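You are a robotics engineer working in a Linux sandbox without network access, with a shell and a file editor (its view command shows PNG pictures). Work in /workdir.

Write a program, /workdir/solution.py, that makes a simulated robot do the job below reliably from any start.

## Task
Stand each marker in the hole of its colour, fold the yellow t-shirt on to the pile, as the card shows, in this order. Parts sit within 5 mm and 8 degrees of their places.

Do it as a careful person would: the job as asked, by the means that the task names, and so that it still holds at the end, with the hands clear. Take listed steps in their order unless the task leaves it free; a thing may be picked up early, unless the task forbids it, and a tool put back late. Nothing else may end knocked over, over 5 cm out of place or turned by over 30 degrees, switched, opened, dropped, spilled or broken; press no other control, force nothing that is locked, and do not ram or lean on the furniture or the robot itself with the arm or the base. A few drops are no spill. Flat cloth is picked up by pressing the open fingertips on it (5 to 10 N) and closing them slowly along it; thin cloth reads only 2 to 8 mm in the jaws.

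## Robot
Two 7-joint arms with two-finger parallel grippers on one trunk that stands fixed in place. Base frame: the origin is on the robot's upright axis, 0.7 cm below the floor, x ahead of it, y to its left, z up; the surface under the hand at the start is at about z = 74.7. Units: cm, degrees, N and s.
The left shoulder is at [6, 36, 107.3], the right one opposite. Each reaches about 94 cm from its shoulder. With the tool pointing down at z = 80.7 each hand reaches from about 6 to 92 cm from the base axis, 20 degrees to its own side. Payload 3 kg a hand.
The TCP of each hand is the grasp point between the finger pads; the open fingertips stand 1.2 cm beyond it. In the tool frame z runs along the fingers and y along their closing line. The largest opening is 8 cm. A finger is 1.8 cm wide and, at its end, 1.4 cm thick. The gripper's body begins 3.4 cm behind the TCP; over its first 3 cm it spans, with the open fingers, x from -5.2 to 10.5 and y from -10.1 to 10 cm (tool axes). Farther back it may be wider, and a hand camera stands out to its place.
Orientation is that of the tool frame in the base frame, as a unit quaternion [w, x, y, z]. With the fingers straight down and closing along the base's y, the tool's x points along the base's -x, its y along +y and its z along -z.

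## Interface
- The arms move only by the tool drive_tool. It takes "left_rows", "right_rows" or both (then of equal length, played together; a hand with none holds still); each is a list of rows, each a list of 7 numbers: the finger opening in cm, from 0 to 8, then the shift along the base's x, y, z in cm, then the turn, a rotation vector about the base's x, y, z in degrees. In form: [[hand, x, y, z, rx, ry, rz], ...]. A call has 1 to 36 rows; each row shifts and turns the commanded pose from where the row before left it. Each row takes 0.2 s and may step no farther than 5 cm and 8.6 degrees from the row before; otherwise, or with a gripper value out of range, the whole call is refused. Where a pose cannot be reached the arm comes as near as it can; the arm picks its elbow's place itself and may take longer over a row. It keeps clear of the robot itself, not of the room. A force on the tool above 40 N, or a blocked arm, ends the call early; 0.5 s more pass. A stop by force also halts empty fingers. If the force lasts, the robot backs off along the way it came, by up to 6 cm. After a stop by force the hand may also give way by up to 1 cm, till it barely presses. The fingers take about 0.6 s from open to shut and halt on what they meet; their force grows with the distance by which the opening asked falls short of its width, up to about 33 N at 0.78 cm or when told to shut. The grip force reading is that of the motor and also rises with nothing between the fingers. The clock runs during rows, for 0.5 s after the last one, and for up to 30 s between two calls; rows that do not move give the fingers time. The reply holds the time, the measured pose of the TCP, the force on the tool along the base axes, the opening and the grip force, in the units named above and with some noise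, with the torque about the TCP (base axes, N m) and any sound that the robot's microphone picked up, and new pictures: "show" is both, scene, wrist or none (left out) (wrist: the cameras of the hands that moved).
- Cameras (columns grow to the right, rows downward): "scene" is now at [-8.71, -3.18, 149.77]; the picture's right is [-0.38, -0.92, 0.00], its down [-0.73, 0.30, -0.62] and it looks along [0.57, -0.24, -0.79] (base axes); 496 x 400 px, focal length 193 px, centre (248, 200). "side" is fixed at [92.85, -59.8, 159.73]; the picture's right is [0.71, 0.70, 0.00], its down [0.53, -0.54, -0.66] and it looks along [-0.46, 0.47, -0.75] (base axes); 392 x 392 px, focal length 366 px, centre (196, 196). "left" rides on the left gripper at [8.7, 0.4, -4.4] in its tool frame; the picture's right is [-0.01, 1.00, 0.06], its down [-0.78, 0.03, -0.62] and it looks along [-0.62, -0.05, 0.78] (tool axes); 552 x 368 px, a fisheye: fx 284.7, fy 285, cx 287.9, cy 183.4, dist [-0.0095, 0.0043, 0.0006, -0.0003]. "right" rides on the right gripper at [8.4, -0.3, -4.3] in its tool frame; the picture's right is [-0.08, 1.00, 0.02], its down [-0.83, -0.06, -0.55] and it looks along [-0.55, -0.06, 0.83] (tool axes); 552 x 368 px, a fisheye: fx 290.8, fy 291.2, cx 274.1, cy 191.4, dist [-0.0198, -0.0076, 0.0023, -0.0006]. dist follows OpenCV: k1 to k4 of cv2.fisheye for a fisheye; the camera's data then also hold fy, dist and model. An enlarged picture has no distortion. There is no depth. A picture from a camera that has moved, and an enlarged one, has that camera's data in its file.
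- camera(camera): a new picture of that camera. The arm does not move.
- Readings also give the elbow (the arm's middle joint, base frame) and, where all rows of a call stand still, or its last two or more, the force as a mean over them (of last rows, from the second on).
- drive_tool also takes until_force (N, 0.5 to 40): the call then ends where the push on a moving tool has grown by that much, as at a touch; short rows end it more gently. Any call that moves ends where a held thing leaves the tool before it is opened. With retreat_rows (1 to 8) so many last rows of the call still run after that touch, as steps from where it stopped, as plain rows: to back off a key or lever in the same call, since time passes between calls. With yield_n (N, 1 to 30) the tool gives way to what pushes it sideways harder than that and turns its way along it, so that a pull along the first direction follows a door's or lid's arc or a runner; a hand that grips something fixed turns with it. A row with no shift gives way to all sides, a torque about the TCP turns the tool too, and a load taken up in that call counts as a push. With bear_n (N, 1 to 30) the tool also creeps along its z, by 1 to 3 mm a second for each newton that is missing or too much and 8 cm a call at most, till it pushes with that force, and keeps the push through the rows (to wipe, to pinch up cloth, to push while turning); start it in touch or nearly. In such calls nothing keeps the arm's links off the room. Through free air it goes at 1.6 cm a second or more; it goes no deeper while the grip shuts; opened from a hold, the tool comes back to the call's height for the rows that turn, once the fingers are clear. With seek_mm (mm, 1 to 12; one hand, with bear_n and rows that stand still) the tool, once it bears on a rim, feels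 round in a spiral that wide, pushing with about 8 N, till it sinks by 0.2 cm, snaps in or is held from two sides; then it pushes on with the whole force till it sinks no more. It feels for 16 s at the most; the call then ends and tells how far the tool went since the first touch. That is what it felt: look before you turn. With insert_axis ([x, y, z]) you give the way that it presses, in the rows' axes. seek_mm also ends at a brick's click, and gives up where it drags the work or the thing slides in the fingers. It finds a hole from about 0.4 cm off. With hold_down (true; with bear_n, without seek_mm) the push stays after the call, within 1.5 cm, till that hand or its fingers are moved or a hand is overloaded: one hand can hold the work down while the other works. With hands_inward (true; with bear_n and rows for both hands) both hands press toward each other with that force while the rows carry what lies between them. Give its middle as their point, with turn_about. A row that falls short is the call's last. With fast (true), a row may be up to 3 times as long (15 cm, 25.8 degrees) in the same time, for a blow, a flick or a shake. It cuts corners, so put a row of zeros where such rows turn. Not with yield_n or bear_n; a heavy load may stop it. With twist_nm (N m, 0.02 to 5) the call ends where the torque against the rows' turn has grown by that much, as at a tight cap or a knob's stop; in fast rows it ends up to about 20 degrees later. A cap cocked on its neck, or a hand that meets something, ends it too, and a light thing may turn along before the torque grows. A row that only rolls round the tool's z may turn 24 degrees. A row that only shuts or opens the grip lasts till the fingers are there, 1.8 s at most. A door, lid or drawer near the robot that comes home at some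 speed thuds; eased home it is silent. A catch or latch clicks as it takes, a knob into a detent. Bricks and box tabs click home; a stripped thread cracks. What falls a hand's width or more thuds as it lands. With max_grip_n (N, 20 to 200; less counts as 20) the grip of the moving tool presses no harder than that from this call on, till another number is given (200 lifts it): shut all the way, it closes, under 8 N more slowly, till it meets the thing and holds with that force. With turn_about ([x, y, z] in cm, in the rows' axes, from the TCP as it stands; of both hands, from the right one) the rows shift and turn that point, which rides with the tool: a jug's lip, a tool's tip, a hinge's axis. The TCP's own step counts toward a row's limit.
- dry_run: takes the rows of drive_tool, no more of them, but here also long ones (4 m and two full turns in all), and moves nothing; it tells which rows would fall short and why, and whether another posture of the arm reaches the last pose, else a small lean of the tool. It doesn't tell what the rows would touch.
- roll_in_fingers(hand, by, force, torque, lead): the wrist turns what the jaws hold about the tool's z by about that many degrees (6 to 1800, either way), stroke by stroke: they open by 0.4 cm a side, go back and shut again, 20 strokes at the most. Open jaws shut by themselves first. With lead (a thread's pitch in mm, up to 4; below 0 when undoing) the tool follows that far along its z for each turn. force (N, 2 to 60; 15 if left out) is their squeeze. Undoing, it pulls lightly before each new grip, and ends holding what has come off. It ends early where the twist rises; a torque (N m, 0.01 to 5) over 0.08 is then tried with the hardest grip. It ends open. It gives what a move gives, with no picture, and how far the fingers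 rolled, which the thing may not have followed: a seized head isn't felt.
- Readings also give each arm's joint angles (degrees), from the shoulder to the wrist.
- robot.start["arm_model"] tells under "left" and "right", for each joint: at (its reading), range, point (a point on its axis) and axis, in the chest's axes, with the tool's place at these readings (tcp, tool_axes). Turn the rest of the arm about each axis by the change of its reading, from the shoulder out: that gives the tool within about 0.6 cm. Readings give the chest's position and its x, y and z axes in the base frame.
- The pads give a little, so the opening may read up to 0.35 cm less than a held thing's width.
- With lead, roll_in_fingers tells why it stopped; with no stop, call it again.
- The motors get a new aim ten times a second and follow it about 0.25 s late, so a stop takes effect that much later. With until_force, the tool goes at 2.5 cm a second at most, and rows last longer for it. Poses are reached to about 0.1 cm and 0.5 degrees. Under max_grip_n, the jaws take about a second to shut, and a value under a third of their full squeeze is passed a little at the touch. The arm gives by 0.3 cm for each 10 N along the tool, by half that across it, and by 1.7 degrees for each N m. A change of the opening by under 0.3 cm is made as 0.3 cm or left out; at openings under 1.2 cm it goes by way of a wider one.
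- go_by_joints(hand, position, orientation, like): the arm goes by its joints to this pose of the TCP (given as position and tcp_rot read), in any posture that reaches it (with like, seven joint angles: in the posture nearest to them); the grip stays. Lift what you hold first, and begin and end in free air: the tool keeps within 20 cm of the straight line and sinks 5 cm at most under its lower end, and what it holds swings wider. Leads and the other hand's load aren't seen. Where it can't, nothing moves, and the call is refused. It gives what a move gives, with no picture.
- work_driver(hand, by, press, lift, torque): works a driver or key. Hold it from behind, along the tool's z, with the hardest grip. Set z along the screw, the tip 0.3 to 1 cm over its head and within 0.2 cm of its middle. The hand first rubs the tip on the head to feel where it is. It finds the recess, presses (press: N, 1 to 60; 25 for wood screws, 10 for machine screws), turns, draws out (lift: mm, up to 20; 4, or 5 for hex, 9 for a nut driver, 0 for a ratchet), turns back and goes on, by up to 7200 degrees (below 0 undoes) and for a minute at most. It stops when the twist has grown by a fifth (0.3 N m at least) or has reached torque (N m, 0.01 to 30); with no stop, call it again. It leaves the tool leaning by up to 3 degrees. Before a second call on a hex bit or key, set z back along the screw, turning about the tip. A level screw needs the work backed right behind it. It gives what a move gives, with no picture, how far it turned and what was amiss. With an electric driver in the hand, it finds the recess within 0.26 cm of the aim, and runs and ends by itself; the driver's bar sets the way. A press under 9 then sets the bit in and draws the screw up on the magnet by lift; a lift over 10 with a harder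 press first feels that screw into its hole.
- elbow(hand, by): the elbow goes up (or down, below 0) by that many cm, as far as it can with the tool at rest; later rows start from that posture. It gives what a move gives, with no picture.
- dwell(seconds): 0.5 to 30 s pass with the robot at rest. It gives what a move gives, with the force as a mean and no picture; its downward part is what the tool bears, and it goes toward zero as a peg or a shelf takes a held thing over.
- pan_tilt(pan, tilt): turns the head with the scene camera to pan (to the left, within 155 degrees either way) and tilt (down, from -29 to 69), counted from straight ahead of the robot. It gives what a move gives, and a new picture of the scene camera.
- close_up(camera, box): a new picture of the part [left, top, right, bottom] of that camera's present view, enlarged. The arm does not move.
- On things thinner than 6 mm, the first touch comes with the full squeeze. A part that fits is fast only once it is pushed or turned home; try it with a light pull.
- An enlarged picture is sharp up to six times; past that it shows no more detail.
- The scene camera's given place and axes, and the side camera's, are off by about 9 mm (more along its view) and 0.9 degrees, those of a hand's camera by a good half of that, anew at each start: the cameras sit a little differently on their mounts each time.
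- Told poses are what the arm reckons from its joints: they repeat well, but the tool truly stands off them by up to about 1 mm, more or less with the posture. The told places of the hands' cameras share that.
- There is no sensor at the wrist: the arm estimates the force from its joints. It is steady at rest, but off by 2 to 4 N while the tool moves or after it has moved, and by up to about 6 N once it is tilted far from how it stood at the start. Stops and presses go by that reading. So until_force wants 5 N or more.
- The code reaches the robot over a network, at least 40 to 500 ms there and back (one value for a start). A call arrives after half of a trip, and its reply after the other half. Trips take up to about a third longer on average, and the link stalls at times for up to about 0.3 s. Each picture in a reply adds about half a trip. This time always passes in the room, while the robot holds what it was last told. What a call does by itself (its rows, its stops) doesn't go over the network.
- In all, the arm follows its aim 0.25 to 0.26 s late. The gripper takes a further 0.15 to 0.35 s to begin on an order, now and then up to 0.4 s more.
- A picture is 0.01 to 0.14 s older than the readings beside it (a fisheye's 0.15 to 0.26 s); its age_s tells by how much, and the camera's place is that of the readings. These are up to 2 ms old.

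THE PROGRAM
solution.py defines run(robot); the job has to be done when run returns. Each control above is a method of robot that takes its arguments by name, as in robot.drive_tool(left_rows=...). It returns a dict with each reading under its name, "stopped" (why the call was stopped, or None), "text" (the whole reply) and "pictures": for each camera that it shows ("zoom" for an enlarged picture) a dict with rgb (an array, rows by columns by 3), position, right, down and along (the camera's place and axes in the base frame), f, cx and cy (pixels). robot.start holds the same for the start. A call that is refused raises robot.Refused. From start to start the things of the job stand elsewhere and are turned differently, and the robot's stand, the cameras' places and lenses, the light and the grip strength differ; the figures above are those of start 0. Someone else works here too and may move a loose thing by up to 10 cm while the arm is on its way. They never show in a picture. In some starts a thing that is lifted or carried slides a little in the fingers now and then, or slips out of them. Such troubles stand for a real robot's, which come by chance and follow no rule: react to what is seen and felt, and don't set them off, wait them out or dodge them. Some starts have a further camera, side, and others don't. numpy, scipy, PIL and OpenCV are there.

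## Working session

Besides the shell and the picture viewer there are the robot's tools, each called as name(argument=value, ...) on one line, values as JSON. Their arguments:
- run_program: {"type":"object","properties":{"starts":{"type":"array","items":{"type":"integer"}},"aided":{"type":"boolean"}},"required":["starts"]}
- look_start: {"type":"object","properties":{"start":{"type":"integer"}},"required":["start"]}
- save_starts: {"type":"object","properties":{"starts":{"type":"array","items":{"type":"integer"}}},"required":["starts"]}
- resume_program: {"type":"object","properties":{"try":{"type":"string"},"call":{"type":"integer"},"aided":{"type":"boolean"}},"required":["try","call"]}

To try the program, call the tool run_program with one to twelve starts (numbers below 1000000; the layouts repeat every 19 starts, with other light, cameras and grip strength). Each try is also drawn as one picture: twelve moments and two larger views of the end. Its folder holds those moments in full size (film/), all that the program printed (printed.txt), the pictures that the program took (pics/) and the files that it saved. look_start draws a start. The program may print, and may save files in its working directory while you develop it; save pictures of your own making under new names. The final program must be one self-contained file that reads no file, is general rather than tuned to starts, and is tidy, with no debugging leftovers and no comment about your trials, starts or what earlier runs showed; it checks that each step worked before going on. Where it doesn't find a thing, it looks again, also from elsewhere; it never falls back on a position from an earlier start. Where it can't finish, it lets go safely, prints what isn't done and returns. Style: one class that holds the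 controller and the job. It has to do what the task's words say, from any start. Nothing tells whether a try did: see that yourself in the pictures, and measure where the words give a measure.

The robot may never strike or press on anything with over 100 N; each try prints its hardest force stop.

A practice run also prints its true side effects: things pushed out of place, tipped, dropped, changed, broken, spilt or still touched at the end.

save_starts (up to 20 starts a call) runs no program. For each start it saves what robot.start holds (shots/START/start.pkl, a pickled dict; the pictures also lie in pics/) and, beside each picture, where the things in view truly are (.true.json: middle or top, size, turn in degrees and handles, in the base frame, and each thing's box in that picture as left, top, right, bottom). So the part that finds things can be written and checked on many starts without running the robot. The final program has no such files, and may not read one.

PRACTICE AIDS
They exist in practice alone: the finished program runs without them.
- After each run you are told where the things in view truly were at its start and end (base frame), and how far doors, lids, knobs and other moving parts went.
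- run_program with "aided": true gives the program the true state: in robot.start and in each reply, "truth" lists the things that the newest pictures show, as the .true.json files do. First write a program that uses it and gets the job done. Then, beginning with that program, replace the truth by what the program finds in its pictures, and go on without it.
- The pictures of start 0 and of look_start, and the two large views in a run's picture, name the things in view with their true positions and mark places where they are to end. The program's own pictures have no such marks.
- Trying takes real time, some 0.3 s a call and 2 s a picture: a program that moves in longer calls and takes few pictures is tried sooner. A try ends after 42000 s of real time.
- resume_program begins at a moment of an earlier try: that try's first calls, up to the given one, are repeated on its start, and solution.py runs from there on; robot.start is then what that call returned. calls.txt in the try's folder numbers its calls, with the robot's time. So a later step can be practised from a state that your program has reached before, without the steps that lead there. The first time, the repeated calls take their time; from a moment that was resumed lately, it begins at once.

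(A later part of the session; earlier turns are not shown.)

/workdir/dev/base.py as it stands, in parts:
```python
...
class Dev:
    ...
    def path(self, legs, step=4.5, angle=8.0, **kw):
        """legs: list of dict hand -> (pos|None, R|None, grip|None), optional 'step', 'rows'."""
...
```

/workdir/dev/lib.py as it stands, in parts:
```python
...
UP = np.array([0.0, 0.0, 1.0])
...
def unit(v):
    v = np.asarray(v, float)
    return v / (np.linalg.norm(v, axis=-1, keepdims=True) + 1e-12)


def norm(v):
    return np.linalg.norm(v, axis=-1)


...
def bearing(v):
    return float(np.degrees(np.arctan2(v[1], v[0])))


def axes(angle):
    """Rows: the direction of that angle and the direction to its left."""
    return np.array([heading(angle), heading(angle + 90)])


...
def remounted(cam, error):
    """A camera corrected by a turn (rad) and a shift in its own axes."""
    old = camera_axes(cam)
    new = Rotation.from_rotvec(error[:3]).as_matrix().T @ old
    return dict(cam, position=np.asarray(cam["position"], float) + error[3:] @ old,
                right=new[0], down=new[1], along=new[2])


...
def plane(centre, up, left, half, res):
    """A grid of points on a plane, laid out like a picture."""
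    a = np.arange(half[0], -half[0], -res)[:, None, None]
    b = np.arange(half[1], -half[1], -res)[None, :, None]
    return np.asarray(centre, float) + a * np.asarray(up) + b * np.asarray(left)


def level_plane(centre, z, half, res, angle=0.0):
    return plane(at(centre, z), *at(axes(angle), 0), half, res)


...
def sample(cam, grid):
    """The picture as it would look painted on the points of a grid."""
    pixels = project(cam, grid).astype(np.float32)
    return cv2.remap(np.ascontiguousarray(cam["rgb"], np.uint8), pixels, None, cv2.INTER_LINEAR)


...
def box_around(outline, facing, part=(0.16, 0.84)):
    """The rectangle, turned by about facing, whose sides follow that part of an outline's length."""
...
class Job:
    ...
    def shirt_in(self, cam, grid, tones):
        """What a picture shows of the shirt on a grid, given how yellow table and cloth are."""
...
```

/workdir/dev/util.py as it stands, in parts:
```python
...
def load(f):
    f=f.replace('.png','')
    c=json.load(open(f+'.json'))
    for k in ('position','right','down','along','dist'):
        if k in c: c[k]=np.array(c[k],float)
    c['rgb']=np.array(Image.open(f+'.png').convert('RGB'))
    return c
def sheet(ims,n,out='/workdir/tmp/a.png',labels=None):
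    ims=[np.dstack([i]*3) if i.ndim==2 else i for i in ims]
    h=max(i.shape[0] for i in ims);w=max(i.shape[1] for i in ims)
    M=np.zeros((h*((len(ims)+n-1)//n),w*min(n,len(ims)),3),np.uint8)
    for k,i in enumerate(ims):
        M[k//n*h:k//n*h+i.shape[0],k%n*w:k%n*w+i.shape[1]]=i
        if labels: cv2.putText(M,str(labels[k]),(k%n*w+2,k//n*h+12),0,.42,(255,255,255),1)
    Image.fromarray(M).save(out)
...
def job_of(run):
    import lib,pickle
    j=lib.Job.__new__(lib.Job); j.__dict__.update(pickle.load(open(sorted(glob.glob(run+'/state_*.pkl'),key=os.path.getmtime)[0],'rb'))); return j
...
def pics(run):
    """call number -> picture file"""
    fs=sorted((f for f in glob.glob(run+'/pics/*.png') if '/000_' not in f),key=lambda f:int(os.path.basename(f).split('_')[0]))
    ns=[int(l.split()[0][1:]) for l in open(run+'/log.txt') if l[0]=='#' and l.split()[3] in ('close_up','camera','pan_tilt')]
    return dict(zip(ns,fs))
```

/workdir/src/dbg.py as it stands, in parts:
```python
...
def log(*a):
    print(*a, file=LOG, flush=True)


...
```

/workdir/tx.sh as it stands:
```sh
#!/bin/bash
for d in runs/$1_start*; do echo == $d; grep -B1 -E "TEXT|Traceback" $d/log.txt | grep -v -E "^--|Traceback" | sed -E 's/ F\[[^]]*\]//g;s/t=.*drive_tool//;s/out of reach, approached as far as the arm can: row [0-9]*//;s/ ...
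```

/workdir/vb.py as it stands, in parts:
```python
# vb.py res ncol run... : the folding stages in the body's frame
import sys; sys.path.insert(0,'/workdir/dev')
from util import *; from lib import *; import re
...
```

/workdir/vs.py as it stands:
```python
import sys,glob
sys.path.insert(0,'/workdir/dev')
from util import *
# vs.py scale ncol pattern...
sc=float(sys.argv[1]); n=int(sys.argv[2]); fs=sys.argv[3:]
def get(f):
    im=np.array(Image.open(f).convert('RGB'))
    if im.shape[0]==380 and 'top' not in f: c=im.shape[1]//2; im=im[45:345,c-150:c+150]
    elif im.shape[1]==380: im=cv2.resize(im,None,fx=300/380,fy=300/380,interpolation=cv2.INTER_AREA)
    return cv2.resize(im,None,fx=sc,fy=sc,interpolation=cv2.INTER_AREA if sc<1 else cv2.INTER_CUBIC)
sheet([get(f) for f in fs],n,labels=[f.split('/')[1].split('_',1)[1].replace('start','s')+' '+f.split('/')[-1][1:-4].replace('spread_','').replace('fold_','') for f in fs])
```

View /workdir/tmp/a.png

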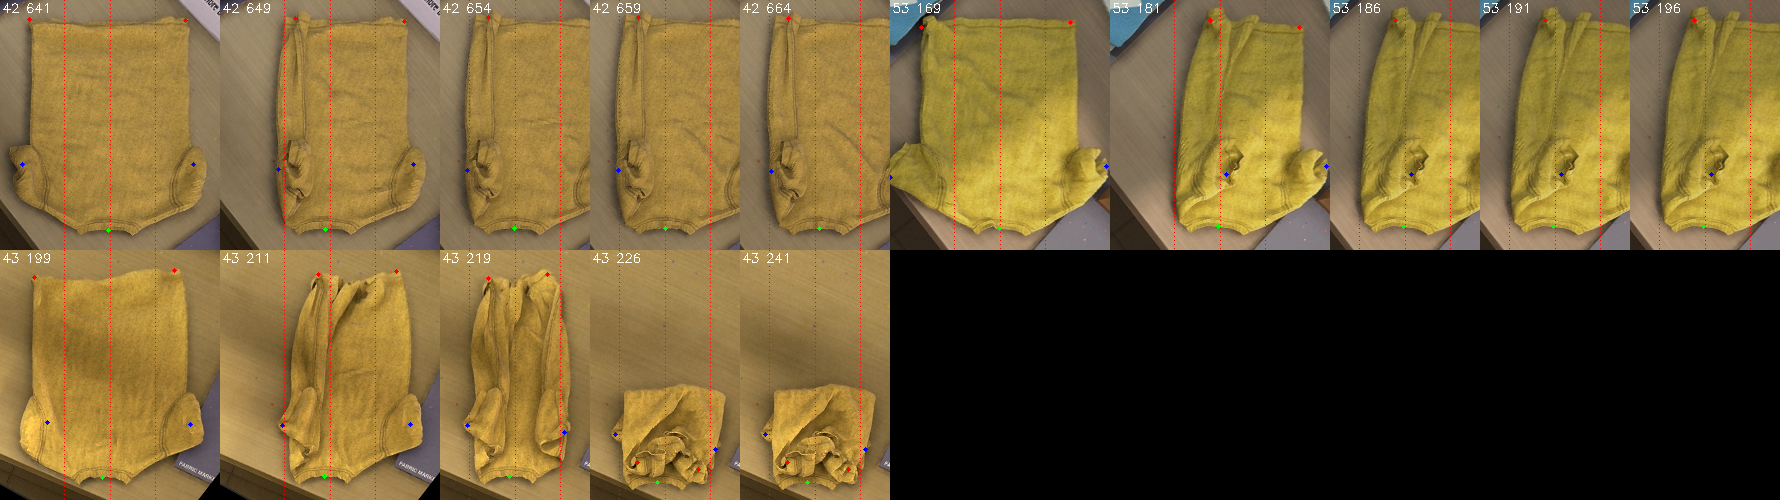

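```bash
cd /workdir && grep -h "^top" runs/025_start{38,39,47}/log.txt | cut -c1-600; grep -h "^pile" runs/025_start{38,39,47}/log.txt | cut -c1-200; python3 vs.py 1 3 runs/025_start{38,39,47}/v*top.png; ls runs/025_start47/film; for s in 42 53 44 43; do echo == $s; grep -E "^pinch False" runs/025_start$s/log.txt | tail -1; done; ./tx.sh 025 3 300 | grep -A3 -E "start(42|53|44|43)"
```

```text
top {'name': 'yellow t-shirt', 'centre': [44.6, 29.5, 80.0], 'corners': [[33.0, 22.2, 81.3], [51.3, 14.9, 76.7], [58.0, 37.0, 79.5], [39.1, 41.7, 79.9]], 'top_z': 82.6, 'own_corners': [[57.5, 36.6, 76.2], [51.3, 14.9, 76.7], [47.5, 25.1, 80.4], [50.3, 33.9, 80.7]], 'lies_open': 0.33, 'neck': [53.7, 25.5, 79.9]}
top {'name': 'yellow t-shirt', 'centre': [43.7, 17.6, 78.9], 'corners': [[31.1, 21.3, 78.7], [41.3, 4.4, 79.8], [57.9, 13.0, 78.4], [48.7, 32.7, 74.4]], 'top_z': 81.2, 'own_corners': [[48.4, 31.8, 73.9], [56.3, 12.2, 76.7], [50.6, 11.8, 79.5], [42.2, 23.8, 79.3]], 'lies_open': 0.34, 'neck': [51.6, 24.0, 78.9]}
top {'name': 'yellow t-shirt', 'centre': [63.6, 30.5, 79.1], 'corners': [[53.9, 23.0, 78.5], [70.0, 16.7, 78.6], [74.7, 37.3, 79.1], [57.1, 41.3, 79.3]], 'top_z': 81.5, 'own_corners': [[74.0, 35.5, 80.0], [70.6, 18.6, 78.6], [66.1, 27.8, 78.8], [62.2, 33.9, 79.7]], 'lies_open': 0.29, 'neck': [74.2, 30.1, 78.5]}
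pile namespace(middle=array([45.62, 28.13]), angle=-18.434982299804688, length=22.085342407226562, width=18.40445899963379) middle [51.8  -8.51]
pile namespace(middle=array([45.6 , 28.15]), angle=-18.434951782226562, length=22.009458541870117, width=18.4803524017334) middle [51.8  -8.51]
pile namespace(middle=array([46.6 , 18.02]), angle=30.256399154663086, length=21.96588897705078, width=18.243009567260742) middle [ 52.2  -17.71]
pile namespace(middle=array([45.66, 17.4 ]), angle=29.197505950927734, length=22.025907516479492, width=18.119224548339844) middle [ 51.8  -17.71]
pile namespace(middle=array([64.16, 28.53]), angle=-14.036239624023438, length=21.79910659790039, width=18.044652938842773) middle [57.   -7.66]
pile namespace(middle=array([64.17, 28.59]), angle=-14.036239624023409, length=21.770002365112305, width=17.957338333129883) middle [57.   -7.66]
00_0s.png
01_29s.png
02_50s.png
03_76s.png
04_98s.png
05_123s.png
06_148s.png
07_191s.png
08_257s.png
09_328s.png
10_390s.png
11_480s.png
== 42
pinch False {'left': array([  73.59,    0.34,   80.79, -151.83,   24.  ,    0.  ,    4.2 ]), 'right': array([ 52.71, -24.34,  75.56,  48.17,   0.  ,   0.  ,   4.2 ])} [7.8, 7.8]
== 53
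pinch False {'left': array([  77.25,  -11.46,   74.85, -192.  ,   24.  ,    0.  ,    4.2 ]), 'right': array([ 59.82, -35.57,  74.83, -37.  , -20.  ,   0.  ,   4.2 ])} [7.79, 7.81]
== 44
pinch False {'left': array([ 65.43,  25.31,  76.01, -60.16,  -9.25,   0.  ,   4.6 ]), 'right': array([ 72.3 ,  14.48,  76.11, 119.84, -19.25,   0.  ,   4.6 ])} [8.0, 7.76]
== 43
pinch False {'left': array([  67.77,   31.6 ,   78.97, -101.72,   24.  ,    0.  ,    2.6 ]), 'right': array([62.19,  3.64, 74.79, 78.28,  0.  ,  0.  ,  2.6 ])} [8.0, 8.0]
== runs/025_start42
seen fold_side 1092 False {'name': 'yellow t-shirt', 'centre': [52.6, -7.8, 74.7], 'corners': [[32.1, -14.6, 74.2], [51.1, -28.5, 74.5], [78.2, -2.6, 74.1], [61.2, 16.0, 74.2]], 'top_z': 77.9, 'own_corners': [[63.0, 13.7, 76.5], [78.2, -2.6, 74.1], [58.9, -23.7, 74.1], [38.7, -5.6, 76.1]], 'lies_ope
== runs/025_start43
   TEXT right hand  (row 1: the arm is stretched; short by 2.3 cm and 2.0 degrees)
#250  put_down<run<<module> l[52.43, 60.84, 123.22] gap0.72 q[6, -15, -33, 111, 0, 72, -85] r[57.49, 41.87, 121.23] gap0.7 q[55, 67, 6, 25, -1, 16, -68] 
   TEXT right hand  (row 5: the arm is stretched; short by 2.0 cm and 2.0 degrees)
== runs/025_start44
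#192  travel<pinch<pinch l[65.36, 25.33, 81.22] gap4.6 q[-12, 33, 20, 119, -8, 24, -48] r[71.15, 13.24, 86.71] gap4.76 q[28, 77, 17, 26, 2, 75, -86] 
   TEXT right hand  (row 1: the arm is stretched; short by 2.3 cm and 1.0 degrees)
seen fold_hem_up 665 False {'name': 'yellow t-shirt', 'centre': [53.7, 11.5, 75.5], 'corners': [[36.7, 10.5, 75.8], [39.6, -4.2, 74.5], [75.3, 12.6, 75.8], [68.6, 29.0, 74.7]], 'top_z': 79.8, 'own_corners': [[67.6, 29.1, 74.5], [75.0, 14.7, 76.3], [46.1, 6.6, 76.8], [46.4, 10.4, 76.2]], 'lies_open':
--
== runs/025_start53
#198  pinch<pinch<fold_side l[77.4, -11.59, 74.78] gap4.1 q[38, 91, -12, 23, 2, 44, -153] r[59.78, -35.42, 75.3] gap4.08 q[-38, 40, 35, 126, -92, 30, 111] 
   TEXT left hand  (row 3: the arm is stretched; short by 0.0 cm and 0.0 degrees)
seen fold_side 1047 False {'name': 'yellow t-shirt', 'centre': [57.0, -19.2, 73.9], 'corners': [[36.4, -25.5, 73.9], [57.3, -38.8, 73.9], [80.5, -12.6, 74.3], [66.3, 3.2, 75.5]], 'top_z': 77.4, 'own_corners': [[66.8, 1.6, 75.8], [80.5, -12.6, 74.3], [65.7, -36.7, 73.7], [49.5, -24.4, 74.7]], 'lies_o
```

View /workdir/tmp/a.png

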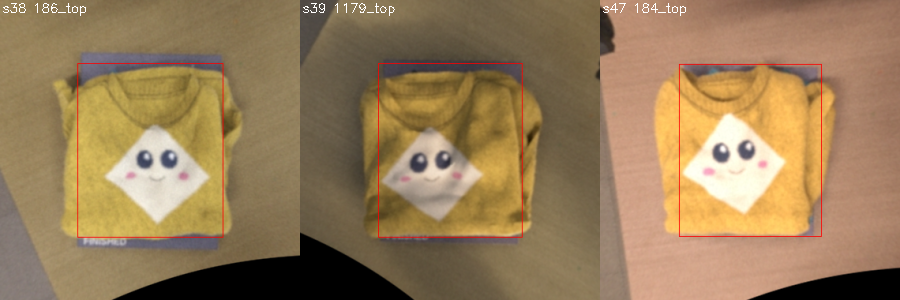

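```bash
cd /workdir; paste runs/025_start47/calls.txt runs/028_start47/calls.txt | awk '{d=$2-$6; if ((d-p)^2>0.005) print; p=d}' | head -12; echo; paste runs/009_start17/calls.txt runs/010_start17/calls.txt | awk '{d=$2-$6; if ((d-p)^2>0.005) print; p=d}' | head -5; for i in 10 11 12 13 14 15 16 17 18 19 20; do echo $i $(wc -l < runs/0${i}_start17/calls.txt) $(grep -c '^#' runs/0${i}_start17/log.txt) $(stat -c %y runs/0${i}_start17/solution.py | cut -c12-19) $(stat -c %y runs/0${i}_start17/calls.txt | cut -c12-19); done; ls runs/028_start47/pics | head -3;  ls runs/028_start47/pics | wc -l
```

```text
52 98.0 s go_by_joints	52 97.9 s go_by_joints
53 98.2 s close_up	53 98.0 s close_up
55 102.5 s drive_tool	55 102.4 s drive_tool
59 108.7 s drive_tool	59 108.3 s drive_tool
60 109.7 s drive_tool	60 109.4 s drive_tool
61 111.8 s drive_tool	61 111.4 s drive_tool
64 117.7 s close_up	64 117.4 s close_up
66 123.5 s drive_tool	66 123.1 s drive_tool
67 126.1 s drive_tool	67 125.8 s drive_tool
68 128.2 s drive_tool	68 127.8 s drive_tool
69 133.0 s drive_tool	69 132.7 s drive_tool
70 134.8 s go_by_joints	70 134.4 s go_by_joints

	42 96.7 s drive_tool
	43 101.6 s drive_tool
	44 104.9 s drive_tool
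	45 105.1 s close_up
	46 105.3 s close_up
10 50 9 08:46:00 00:00:00
11 52 11 09:00:03 00:00:00
12 72 31 09:06:47 00:00:00
13 61 20 09:17:49 00:00:00
14 76 29 09:25:10 00:00:00
15 3 3 09:42:49 00:00:00
16 11 11 09:43:40 00:00:00
17 72 19 09:45:58 00:00:00
18 73 3 09:57:07 00:00:00
19 92 22 10:05:06 00:00:00
20 103 17 10:12:25 00:00:00
178_zoom.json
178_zoom.png
179_zoom.json
8
```

```bash
cd /workdir && for s in 38 39 42 43 44 47 53; do echo $s $(ls runs/025_start$s | grep '^v' | sort -t_ -k1.2n | sed 's/.png//;s/spread_//' | grep -v edge| tail -12); done; cat > tmp/h.py <<'EOF'
import sys; sys.path.insert(0,'/workdir/dev')
from util import *; from lib import *
ims=[];L=[]
for s in (38,39,42,43,44,47,53):
    r=f'/workdir/runs/025_start{s}'
    fs=sorted(glob.glob(r+'/v*_hang.png'),key=lambda f:int(f.split('/v')[-1].split('_')[0]))
    n=int(fs[-1].split('/v')[-1].split('_')[0])
    al=sorted(glob.glob(r+'/v*.png'),key=lambda f:int(f.split('/v')[-1].split('_')[0])); i=al.index(fs[-1])
    for f in al[i-1:i+3]:
        im=np.array(Image.open(f).convert('RGB'))
        if im.shape[0]==380: c=im.shape[1]//2; im=im[45:345,c-150:c+150]
        ims.append(cv2.resize(im,(220,int(220*im.shape[0]/im.shape[1])),interpolation=cv2.INTER_AREA)); L.append(f'{s} '+f.split('/v')[-1][:-4])
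ims=[ims[4*k+i] for i in range(4) for k in range(7)];L=[L[4*k+i] for i in range(4) for k in range(7)]
sheet(ims,7,labels=L)
EOF
python3 tmp/h.py
```

```text
38 v119_shirt v123_by_far_ends v131_shirt v136_hang v141_by_hem v149_shirt v157_fold_side v165_fold_side v173_fold_shirt v177_take_packet v186_top
39 v1109_by_far_ends v1117_shirt v1123_hang v1127_shirt v1135_shirt v1139_hang v1144_shirt v1153_fold_side v1161_fold_side v1167_fold_shirt v1171_take_packet v1179_top
42 v617_hang v621_shirt v625_by_far_ends v633_shirt v637_hang v641_shirt v649_fold_side v654_fold_side v659_fold_side v664_fold_side v669_fold_side v671_top
43 v164_hang v168_by_hem v176_shirt v185_shirt v190_shirt v194_hang v199_shirt v211_fold_side v219_fold_side v226_fold_shirt v241_take_packet v256_top
44 v122_shirt v126_by_far_ends v134_shirt v139_shirt v144_hang v148_shirt v159_fold_side v171_fold_side v179_fold_hem_up v187_fold_hem_up v195_fold_hem_up v197_top
47 v114_shirt v118_by_far_ends v126_shirt v130_hang v134_by_hem v142_shirt v154_fold_side v165_fold_side v171_fold_shirt v175_take_packet v184_top
53 v143_shirt v148_hang v153_shirt v161_shirt v165_hang v169_shirt v181_fold_side v186_fold_side v191_fold_side v196_fold_side v201_fold_side v203_top
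```

View /workdir/tmp/a.png

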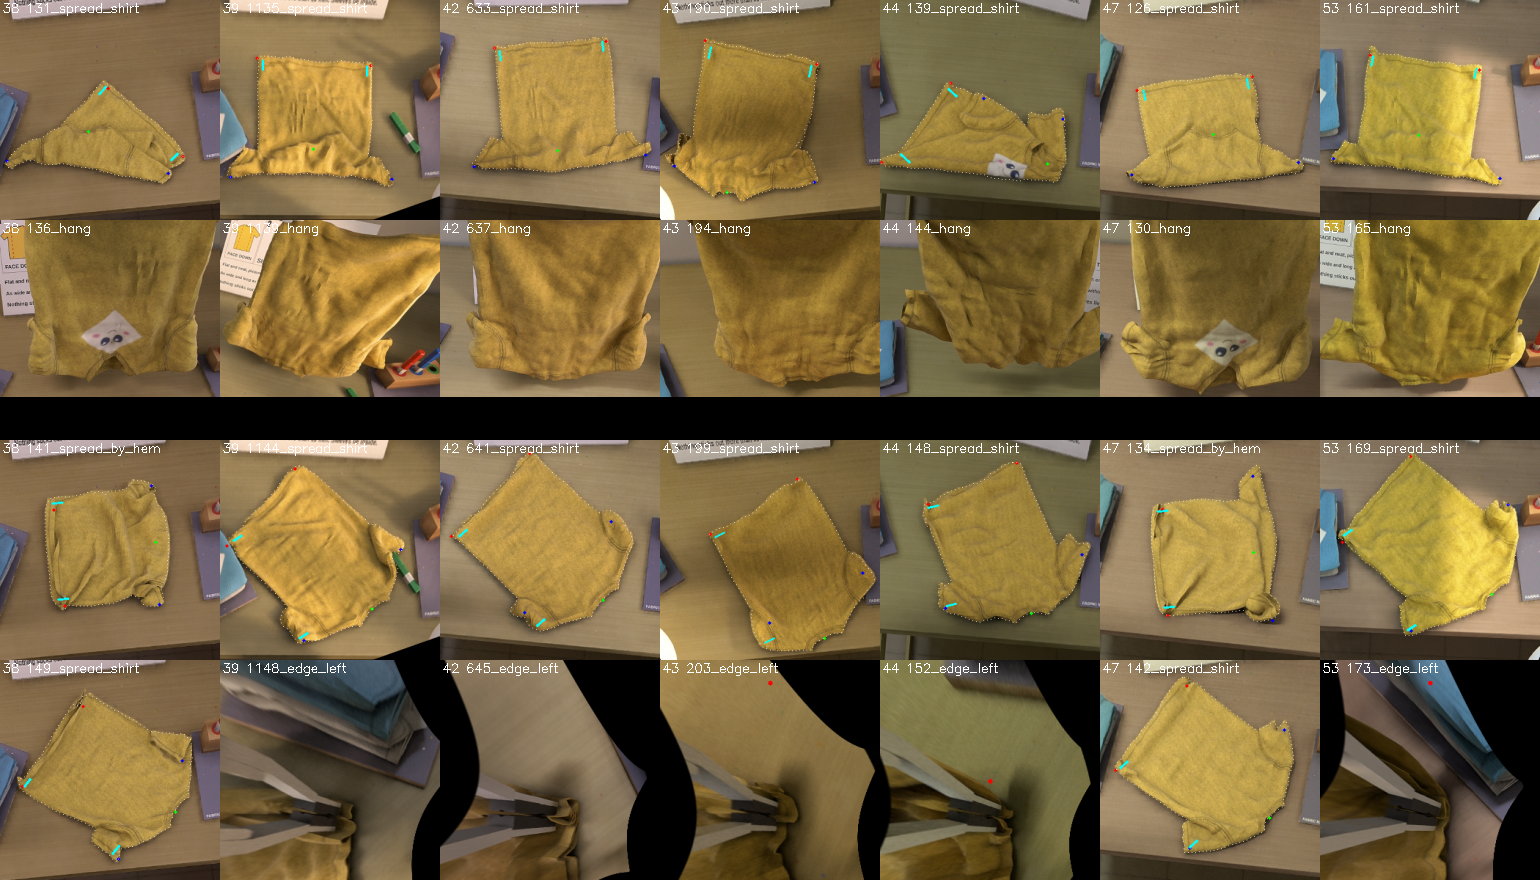

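```bash
cd /workdir && cat >> dev/util.py <<'EOF'
def looks(run):
    """(call, tag, truth) for each look at the shirt"""
    n=0; out=[]
    for l in open(run+'/log.txt'):
        if l[0]=='#': n=int(l.split()[0][1:])
        elif l.startswith('seen'): out.append((n,l.split()[1],eval(l[l.index('{'):]) if '{' in l else None))
    return out
def seen_at(run,n,height=0.5,j=None):
    import lib
    j=j or job_of(run); cam=lib.remounted(load(pics(run)[n]),j.mount['scene'])
    g=lib.level_plane(j.middle,j.table+height,(38,38),0.2); s=j.shirt_in(cam,g,j.tones)
    if s: s.cam=cam
    return j,s
EOF
cat > dev/t12.py <<'EOF'
from util import *; from lib import *
def collar_of(outline, body):
    along, across = ((outline - body.middle) @ axes(body.angle).T).T
    fits = []
    for middle in np.arange(-4, 4.1, 0.1):
        part = (along < 8 - body.length / 2) & (np.abs(across - middle) < 9)
        rest = along[part] - np.interp(np.abs(across[part] - middle), SH[0], SH[1])
        fits.append((np.std(rest - np.polyval(np.polyfit(across[part], rest, 1), across[part])), middle))
    return min(fits)
D=[]
for r in sorted(glob.glob('/workdir/runs/02[1235]_*')):
    for n,tag,t in looks(r):
        if t and tag=='spread_shirt' and t['lies_open']>.8:
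            j,s=seen_at(r,n); c=np.array(t['own_corners'])[:,:2]; b=box_around(s.outline,bearing(c[:2].mean(0)-t['neck'][:2]),(.52,.92)); D.append((r[-11:],n,s,b,t))
im=np.zeros((200,700,3),np.uint8)
for r,n,s,b,t in D:
    p=(s.outline-t['neck'][:2])@axes(b.angle).T
    for a,c in p[(p[:,0]<7)&(abs(p[:,1])<14)]: im[int(150-a*20),int(350+c*20)]=255
sheet([im],1)
for SH in ([[0,3,5,5.8,9],[0.3,0.2,-0.1,1.0,2.4]],):
    for r,n,s,b,t in D: print(r,n,t['lies_open'],np.round([b.length,b.width,*collar_of(s.outline,b),(t['neck'][:2]-b.middle)@axes(b.angle)[1]],2))
EOF
cd dev && python3 t12.py
```

```text
/021_start0 56 0.82 [39.78 30.62  0.25 -0.2   0.19]
/021_start0 64 0.93 [44.02 31.04  0.45  0.1   0.14]
/021_start0 73 0.89 [44.22 30.81  0.43  0.5   0.53]
/021_start0 102 0.88 [43.04 30.75  0.43  0.    0.45]
/021_start0 110 0.87 [42.62 30.64  0.53  0.7   0.97]
021_start11 58 0.89 [44.43 30.99  0.61 -0.3  -0.22]
021_start11 66 0.89 [44.48 31.34  0.62 -0.6  -0.59]
021_start11 75 0.9 [43.56 31.76  0.65 -0.9  -0.78]
021_start11 83 0.89 [44.02 31.55  0.65 -1.4  -1.25]
021_start11 113 0.86 [44.47 30.75  0.63  0.3   0.45]
021_start11 121 0.87 [44.56 30.61  0.6   0.4   0.65]
021_start11 131 0.88 [43.76 30.86  0.57  0.7   0.83]
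021_start12 93 0.9 [43.92 31.56  0.52  0.1  -0.07]
021_start12 101 0.88 [43.2  31.78  0.54 -0.2  -0.28]
/021_start2 59 0.86 [44.11 30.46  0.42 -1.7  -1.35]
/021_start2 67 0.86 [43.54 30.46  0.47 -1.4  -1.07]
/021_start2 76 0.86 [43.57 30.39  0.46 -1.5  -1.13]
/021_start3 69 0.9 [43.76 30.67  0.3  -3.4  -2.09]
/021_start3 77 0.89 [42.57 30.33  0.54 -1.8  -2.52]
/021_start3 87 0.89 [42.3  30.53  0.47 -1.1  -2.06]
/021_start3 95 0.88 [42.07 30.55  0.42 -1.9  -2.67]
/021_start4 96 0.87 [42.13 31.06  0.33  0.    0.13]
/021_start4 105 0.9 [43.72 31.98  0.51 -1.4  -1.07]
/021_start5 61 0.89 [42.81 32.09  0.52 -1.   -0.85]
025_start38 149 0.84 [41.89 31.96  0.47 -2.   -1.52]
025_start39 1144 0.88 [43.8  31.22  0.49  1.1   0.76]
025_start42 641 0.91 [43.63 31.37  0.43  0.6   0.56]
025_start43 176 0.89 [43.97 28.89  0.59  1.3   1.16]
025_start43 185 0.81 [41.72 30.68  0.44  3.    3.23]
025_start43 190 0.85 [42.26 31.3   0.48  3.2   3.81]
025_start43 199 0.82 [42.74 30.89  0.43  1.3   1.57]
025_start44 148 0.85 [42.07 29.83  0.48 -0.9  -1.5 ]
025_start47 142 0.9 [43.84 31.72  0.38  0.9   1.27]
025_start53 153 0.86 [45.79 28.18  0.42 -4.    4.2 ]
025_start53 169 0.91 [43.93 31.13  0.54 -0.2   0.13]
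```

View /workdir/tmp/a.png

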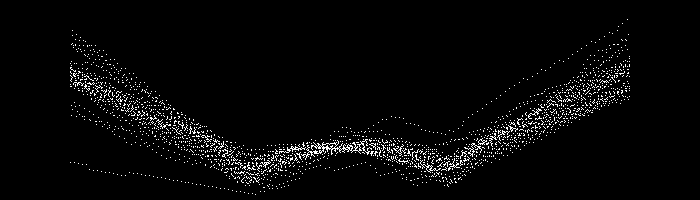

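```bash
cd /workdir/dev && sed -i 's/\[\[0,3,5,5.8,9\],\[0.3,0.2,-0.1,1.0,2.4\]\]/[[0,2.5,4.9,9],[0.2,-0.1,-1.1,1.4]]/' t12.py && python3 t12.py | sed 's/[][]/ /g' | awk '{printf "%.2f/%.1f  ", $6, $7-$8}'; cat > t13.py <<'EOF'
from util import *; from lib import *; import re
ims=[];L=[]
for r in sorted(glob.glob('/workdir/runs/025_*')):
    last=None
    for l in open(r+'/log.txt'):
        if l[0]!='#': continue
        n=int(l.split()[0][1:])
        if 'hang_up' in l: last=[np.array(eval(x)) for x in re.findall(r' [lr](\[[^]]*\])',l)]
        if 'faces_robot' in l:
            j=job_of(r); cam=remounted(load(pics(r)[n]),j.mount['scene']); left,right=last
            g=plane((left+right)/2-20*UP,UP,unit(left-right),(24,24),.2); ims.append(sample(cam,g)); L.append(f'{r[-2:]} {n} {norm(left-right):.1f}')
print(L); sheet(ims[:14],7,labels=L)
EOF
python3 t13.py
```

```text
0.49/0.2  0.14/-0.0  0.12/-0.0  0.15/-0.5  0.13/-0.3  0.17/-0.1  0.18/-0.0  0.21/-0.1  0.21/-0.1  0.19/-0.0  0.17/-0.2  0.14/-0.1  0.11/0.1  0.12/0.1  0.21/-0.1  0.17/-0.1  0.18/-0.1  0.55/-1.7  0.26/0.7  0.23/0.9  0.24/0.8  0.20/-0.2  0.19/-0.1  0.14/-0.3  0.14/-0.5  0.15/0.0  0.16/0.0  0.18/0.0  0.47/-0.2  0.31/-0.3  0.16/0.0  0.17/0.4  0.21/-0.5  0.35/-0.2  0.18/-0.4  ['38 136 28.7', '39 1123 28.4', '39 1139 28.7', '42 617 28.6', '42 637 28.2', '43 164 28.6', '43 194 28.8', '44 144 28.6', '47 130 28.5', '48 128 28.8', '50 722 28.6', '53 148 28.5', '53 165 28.5']
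```

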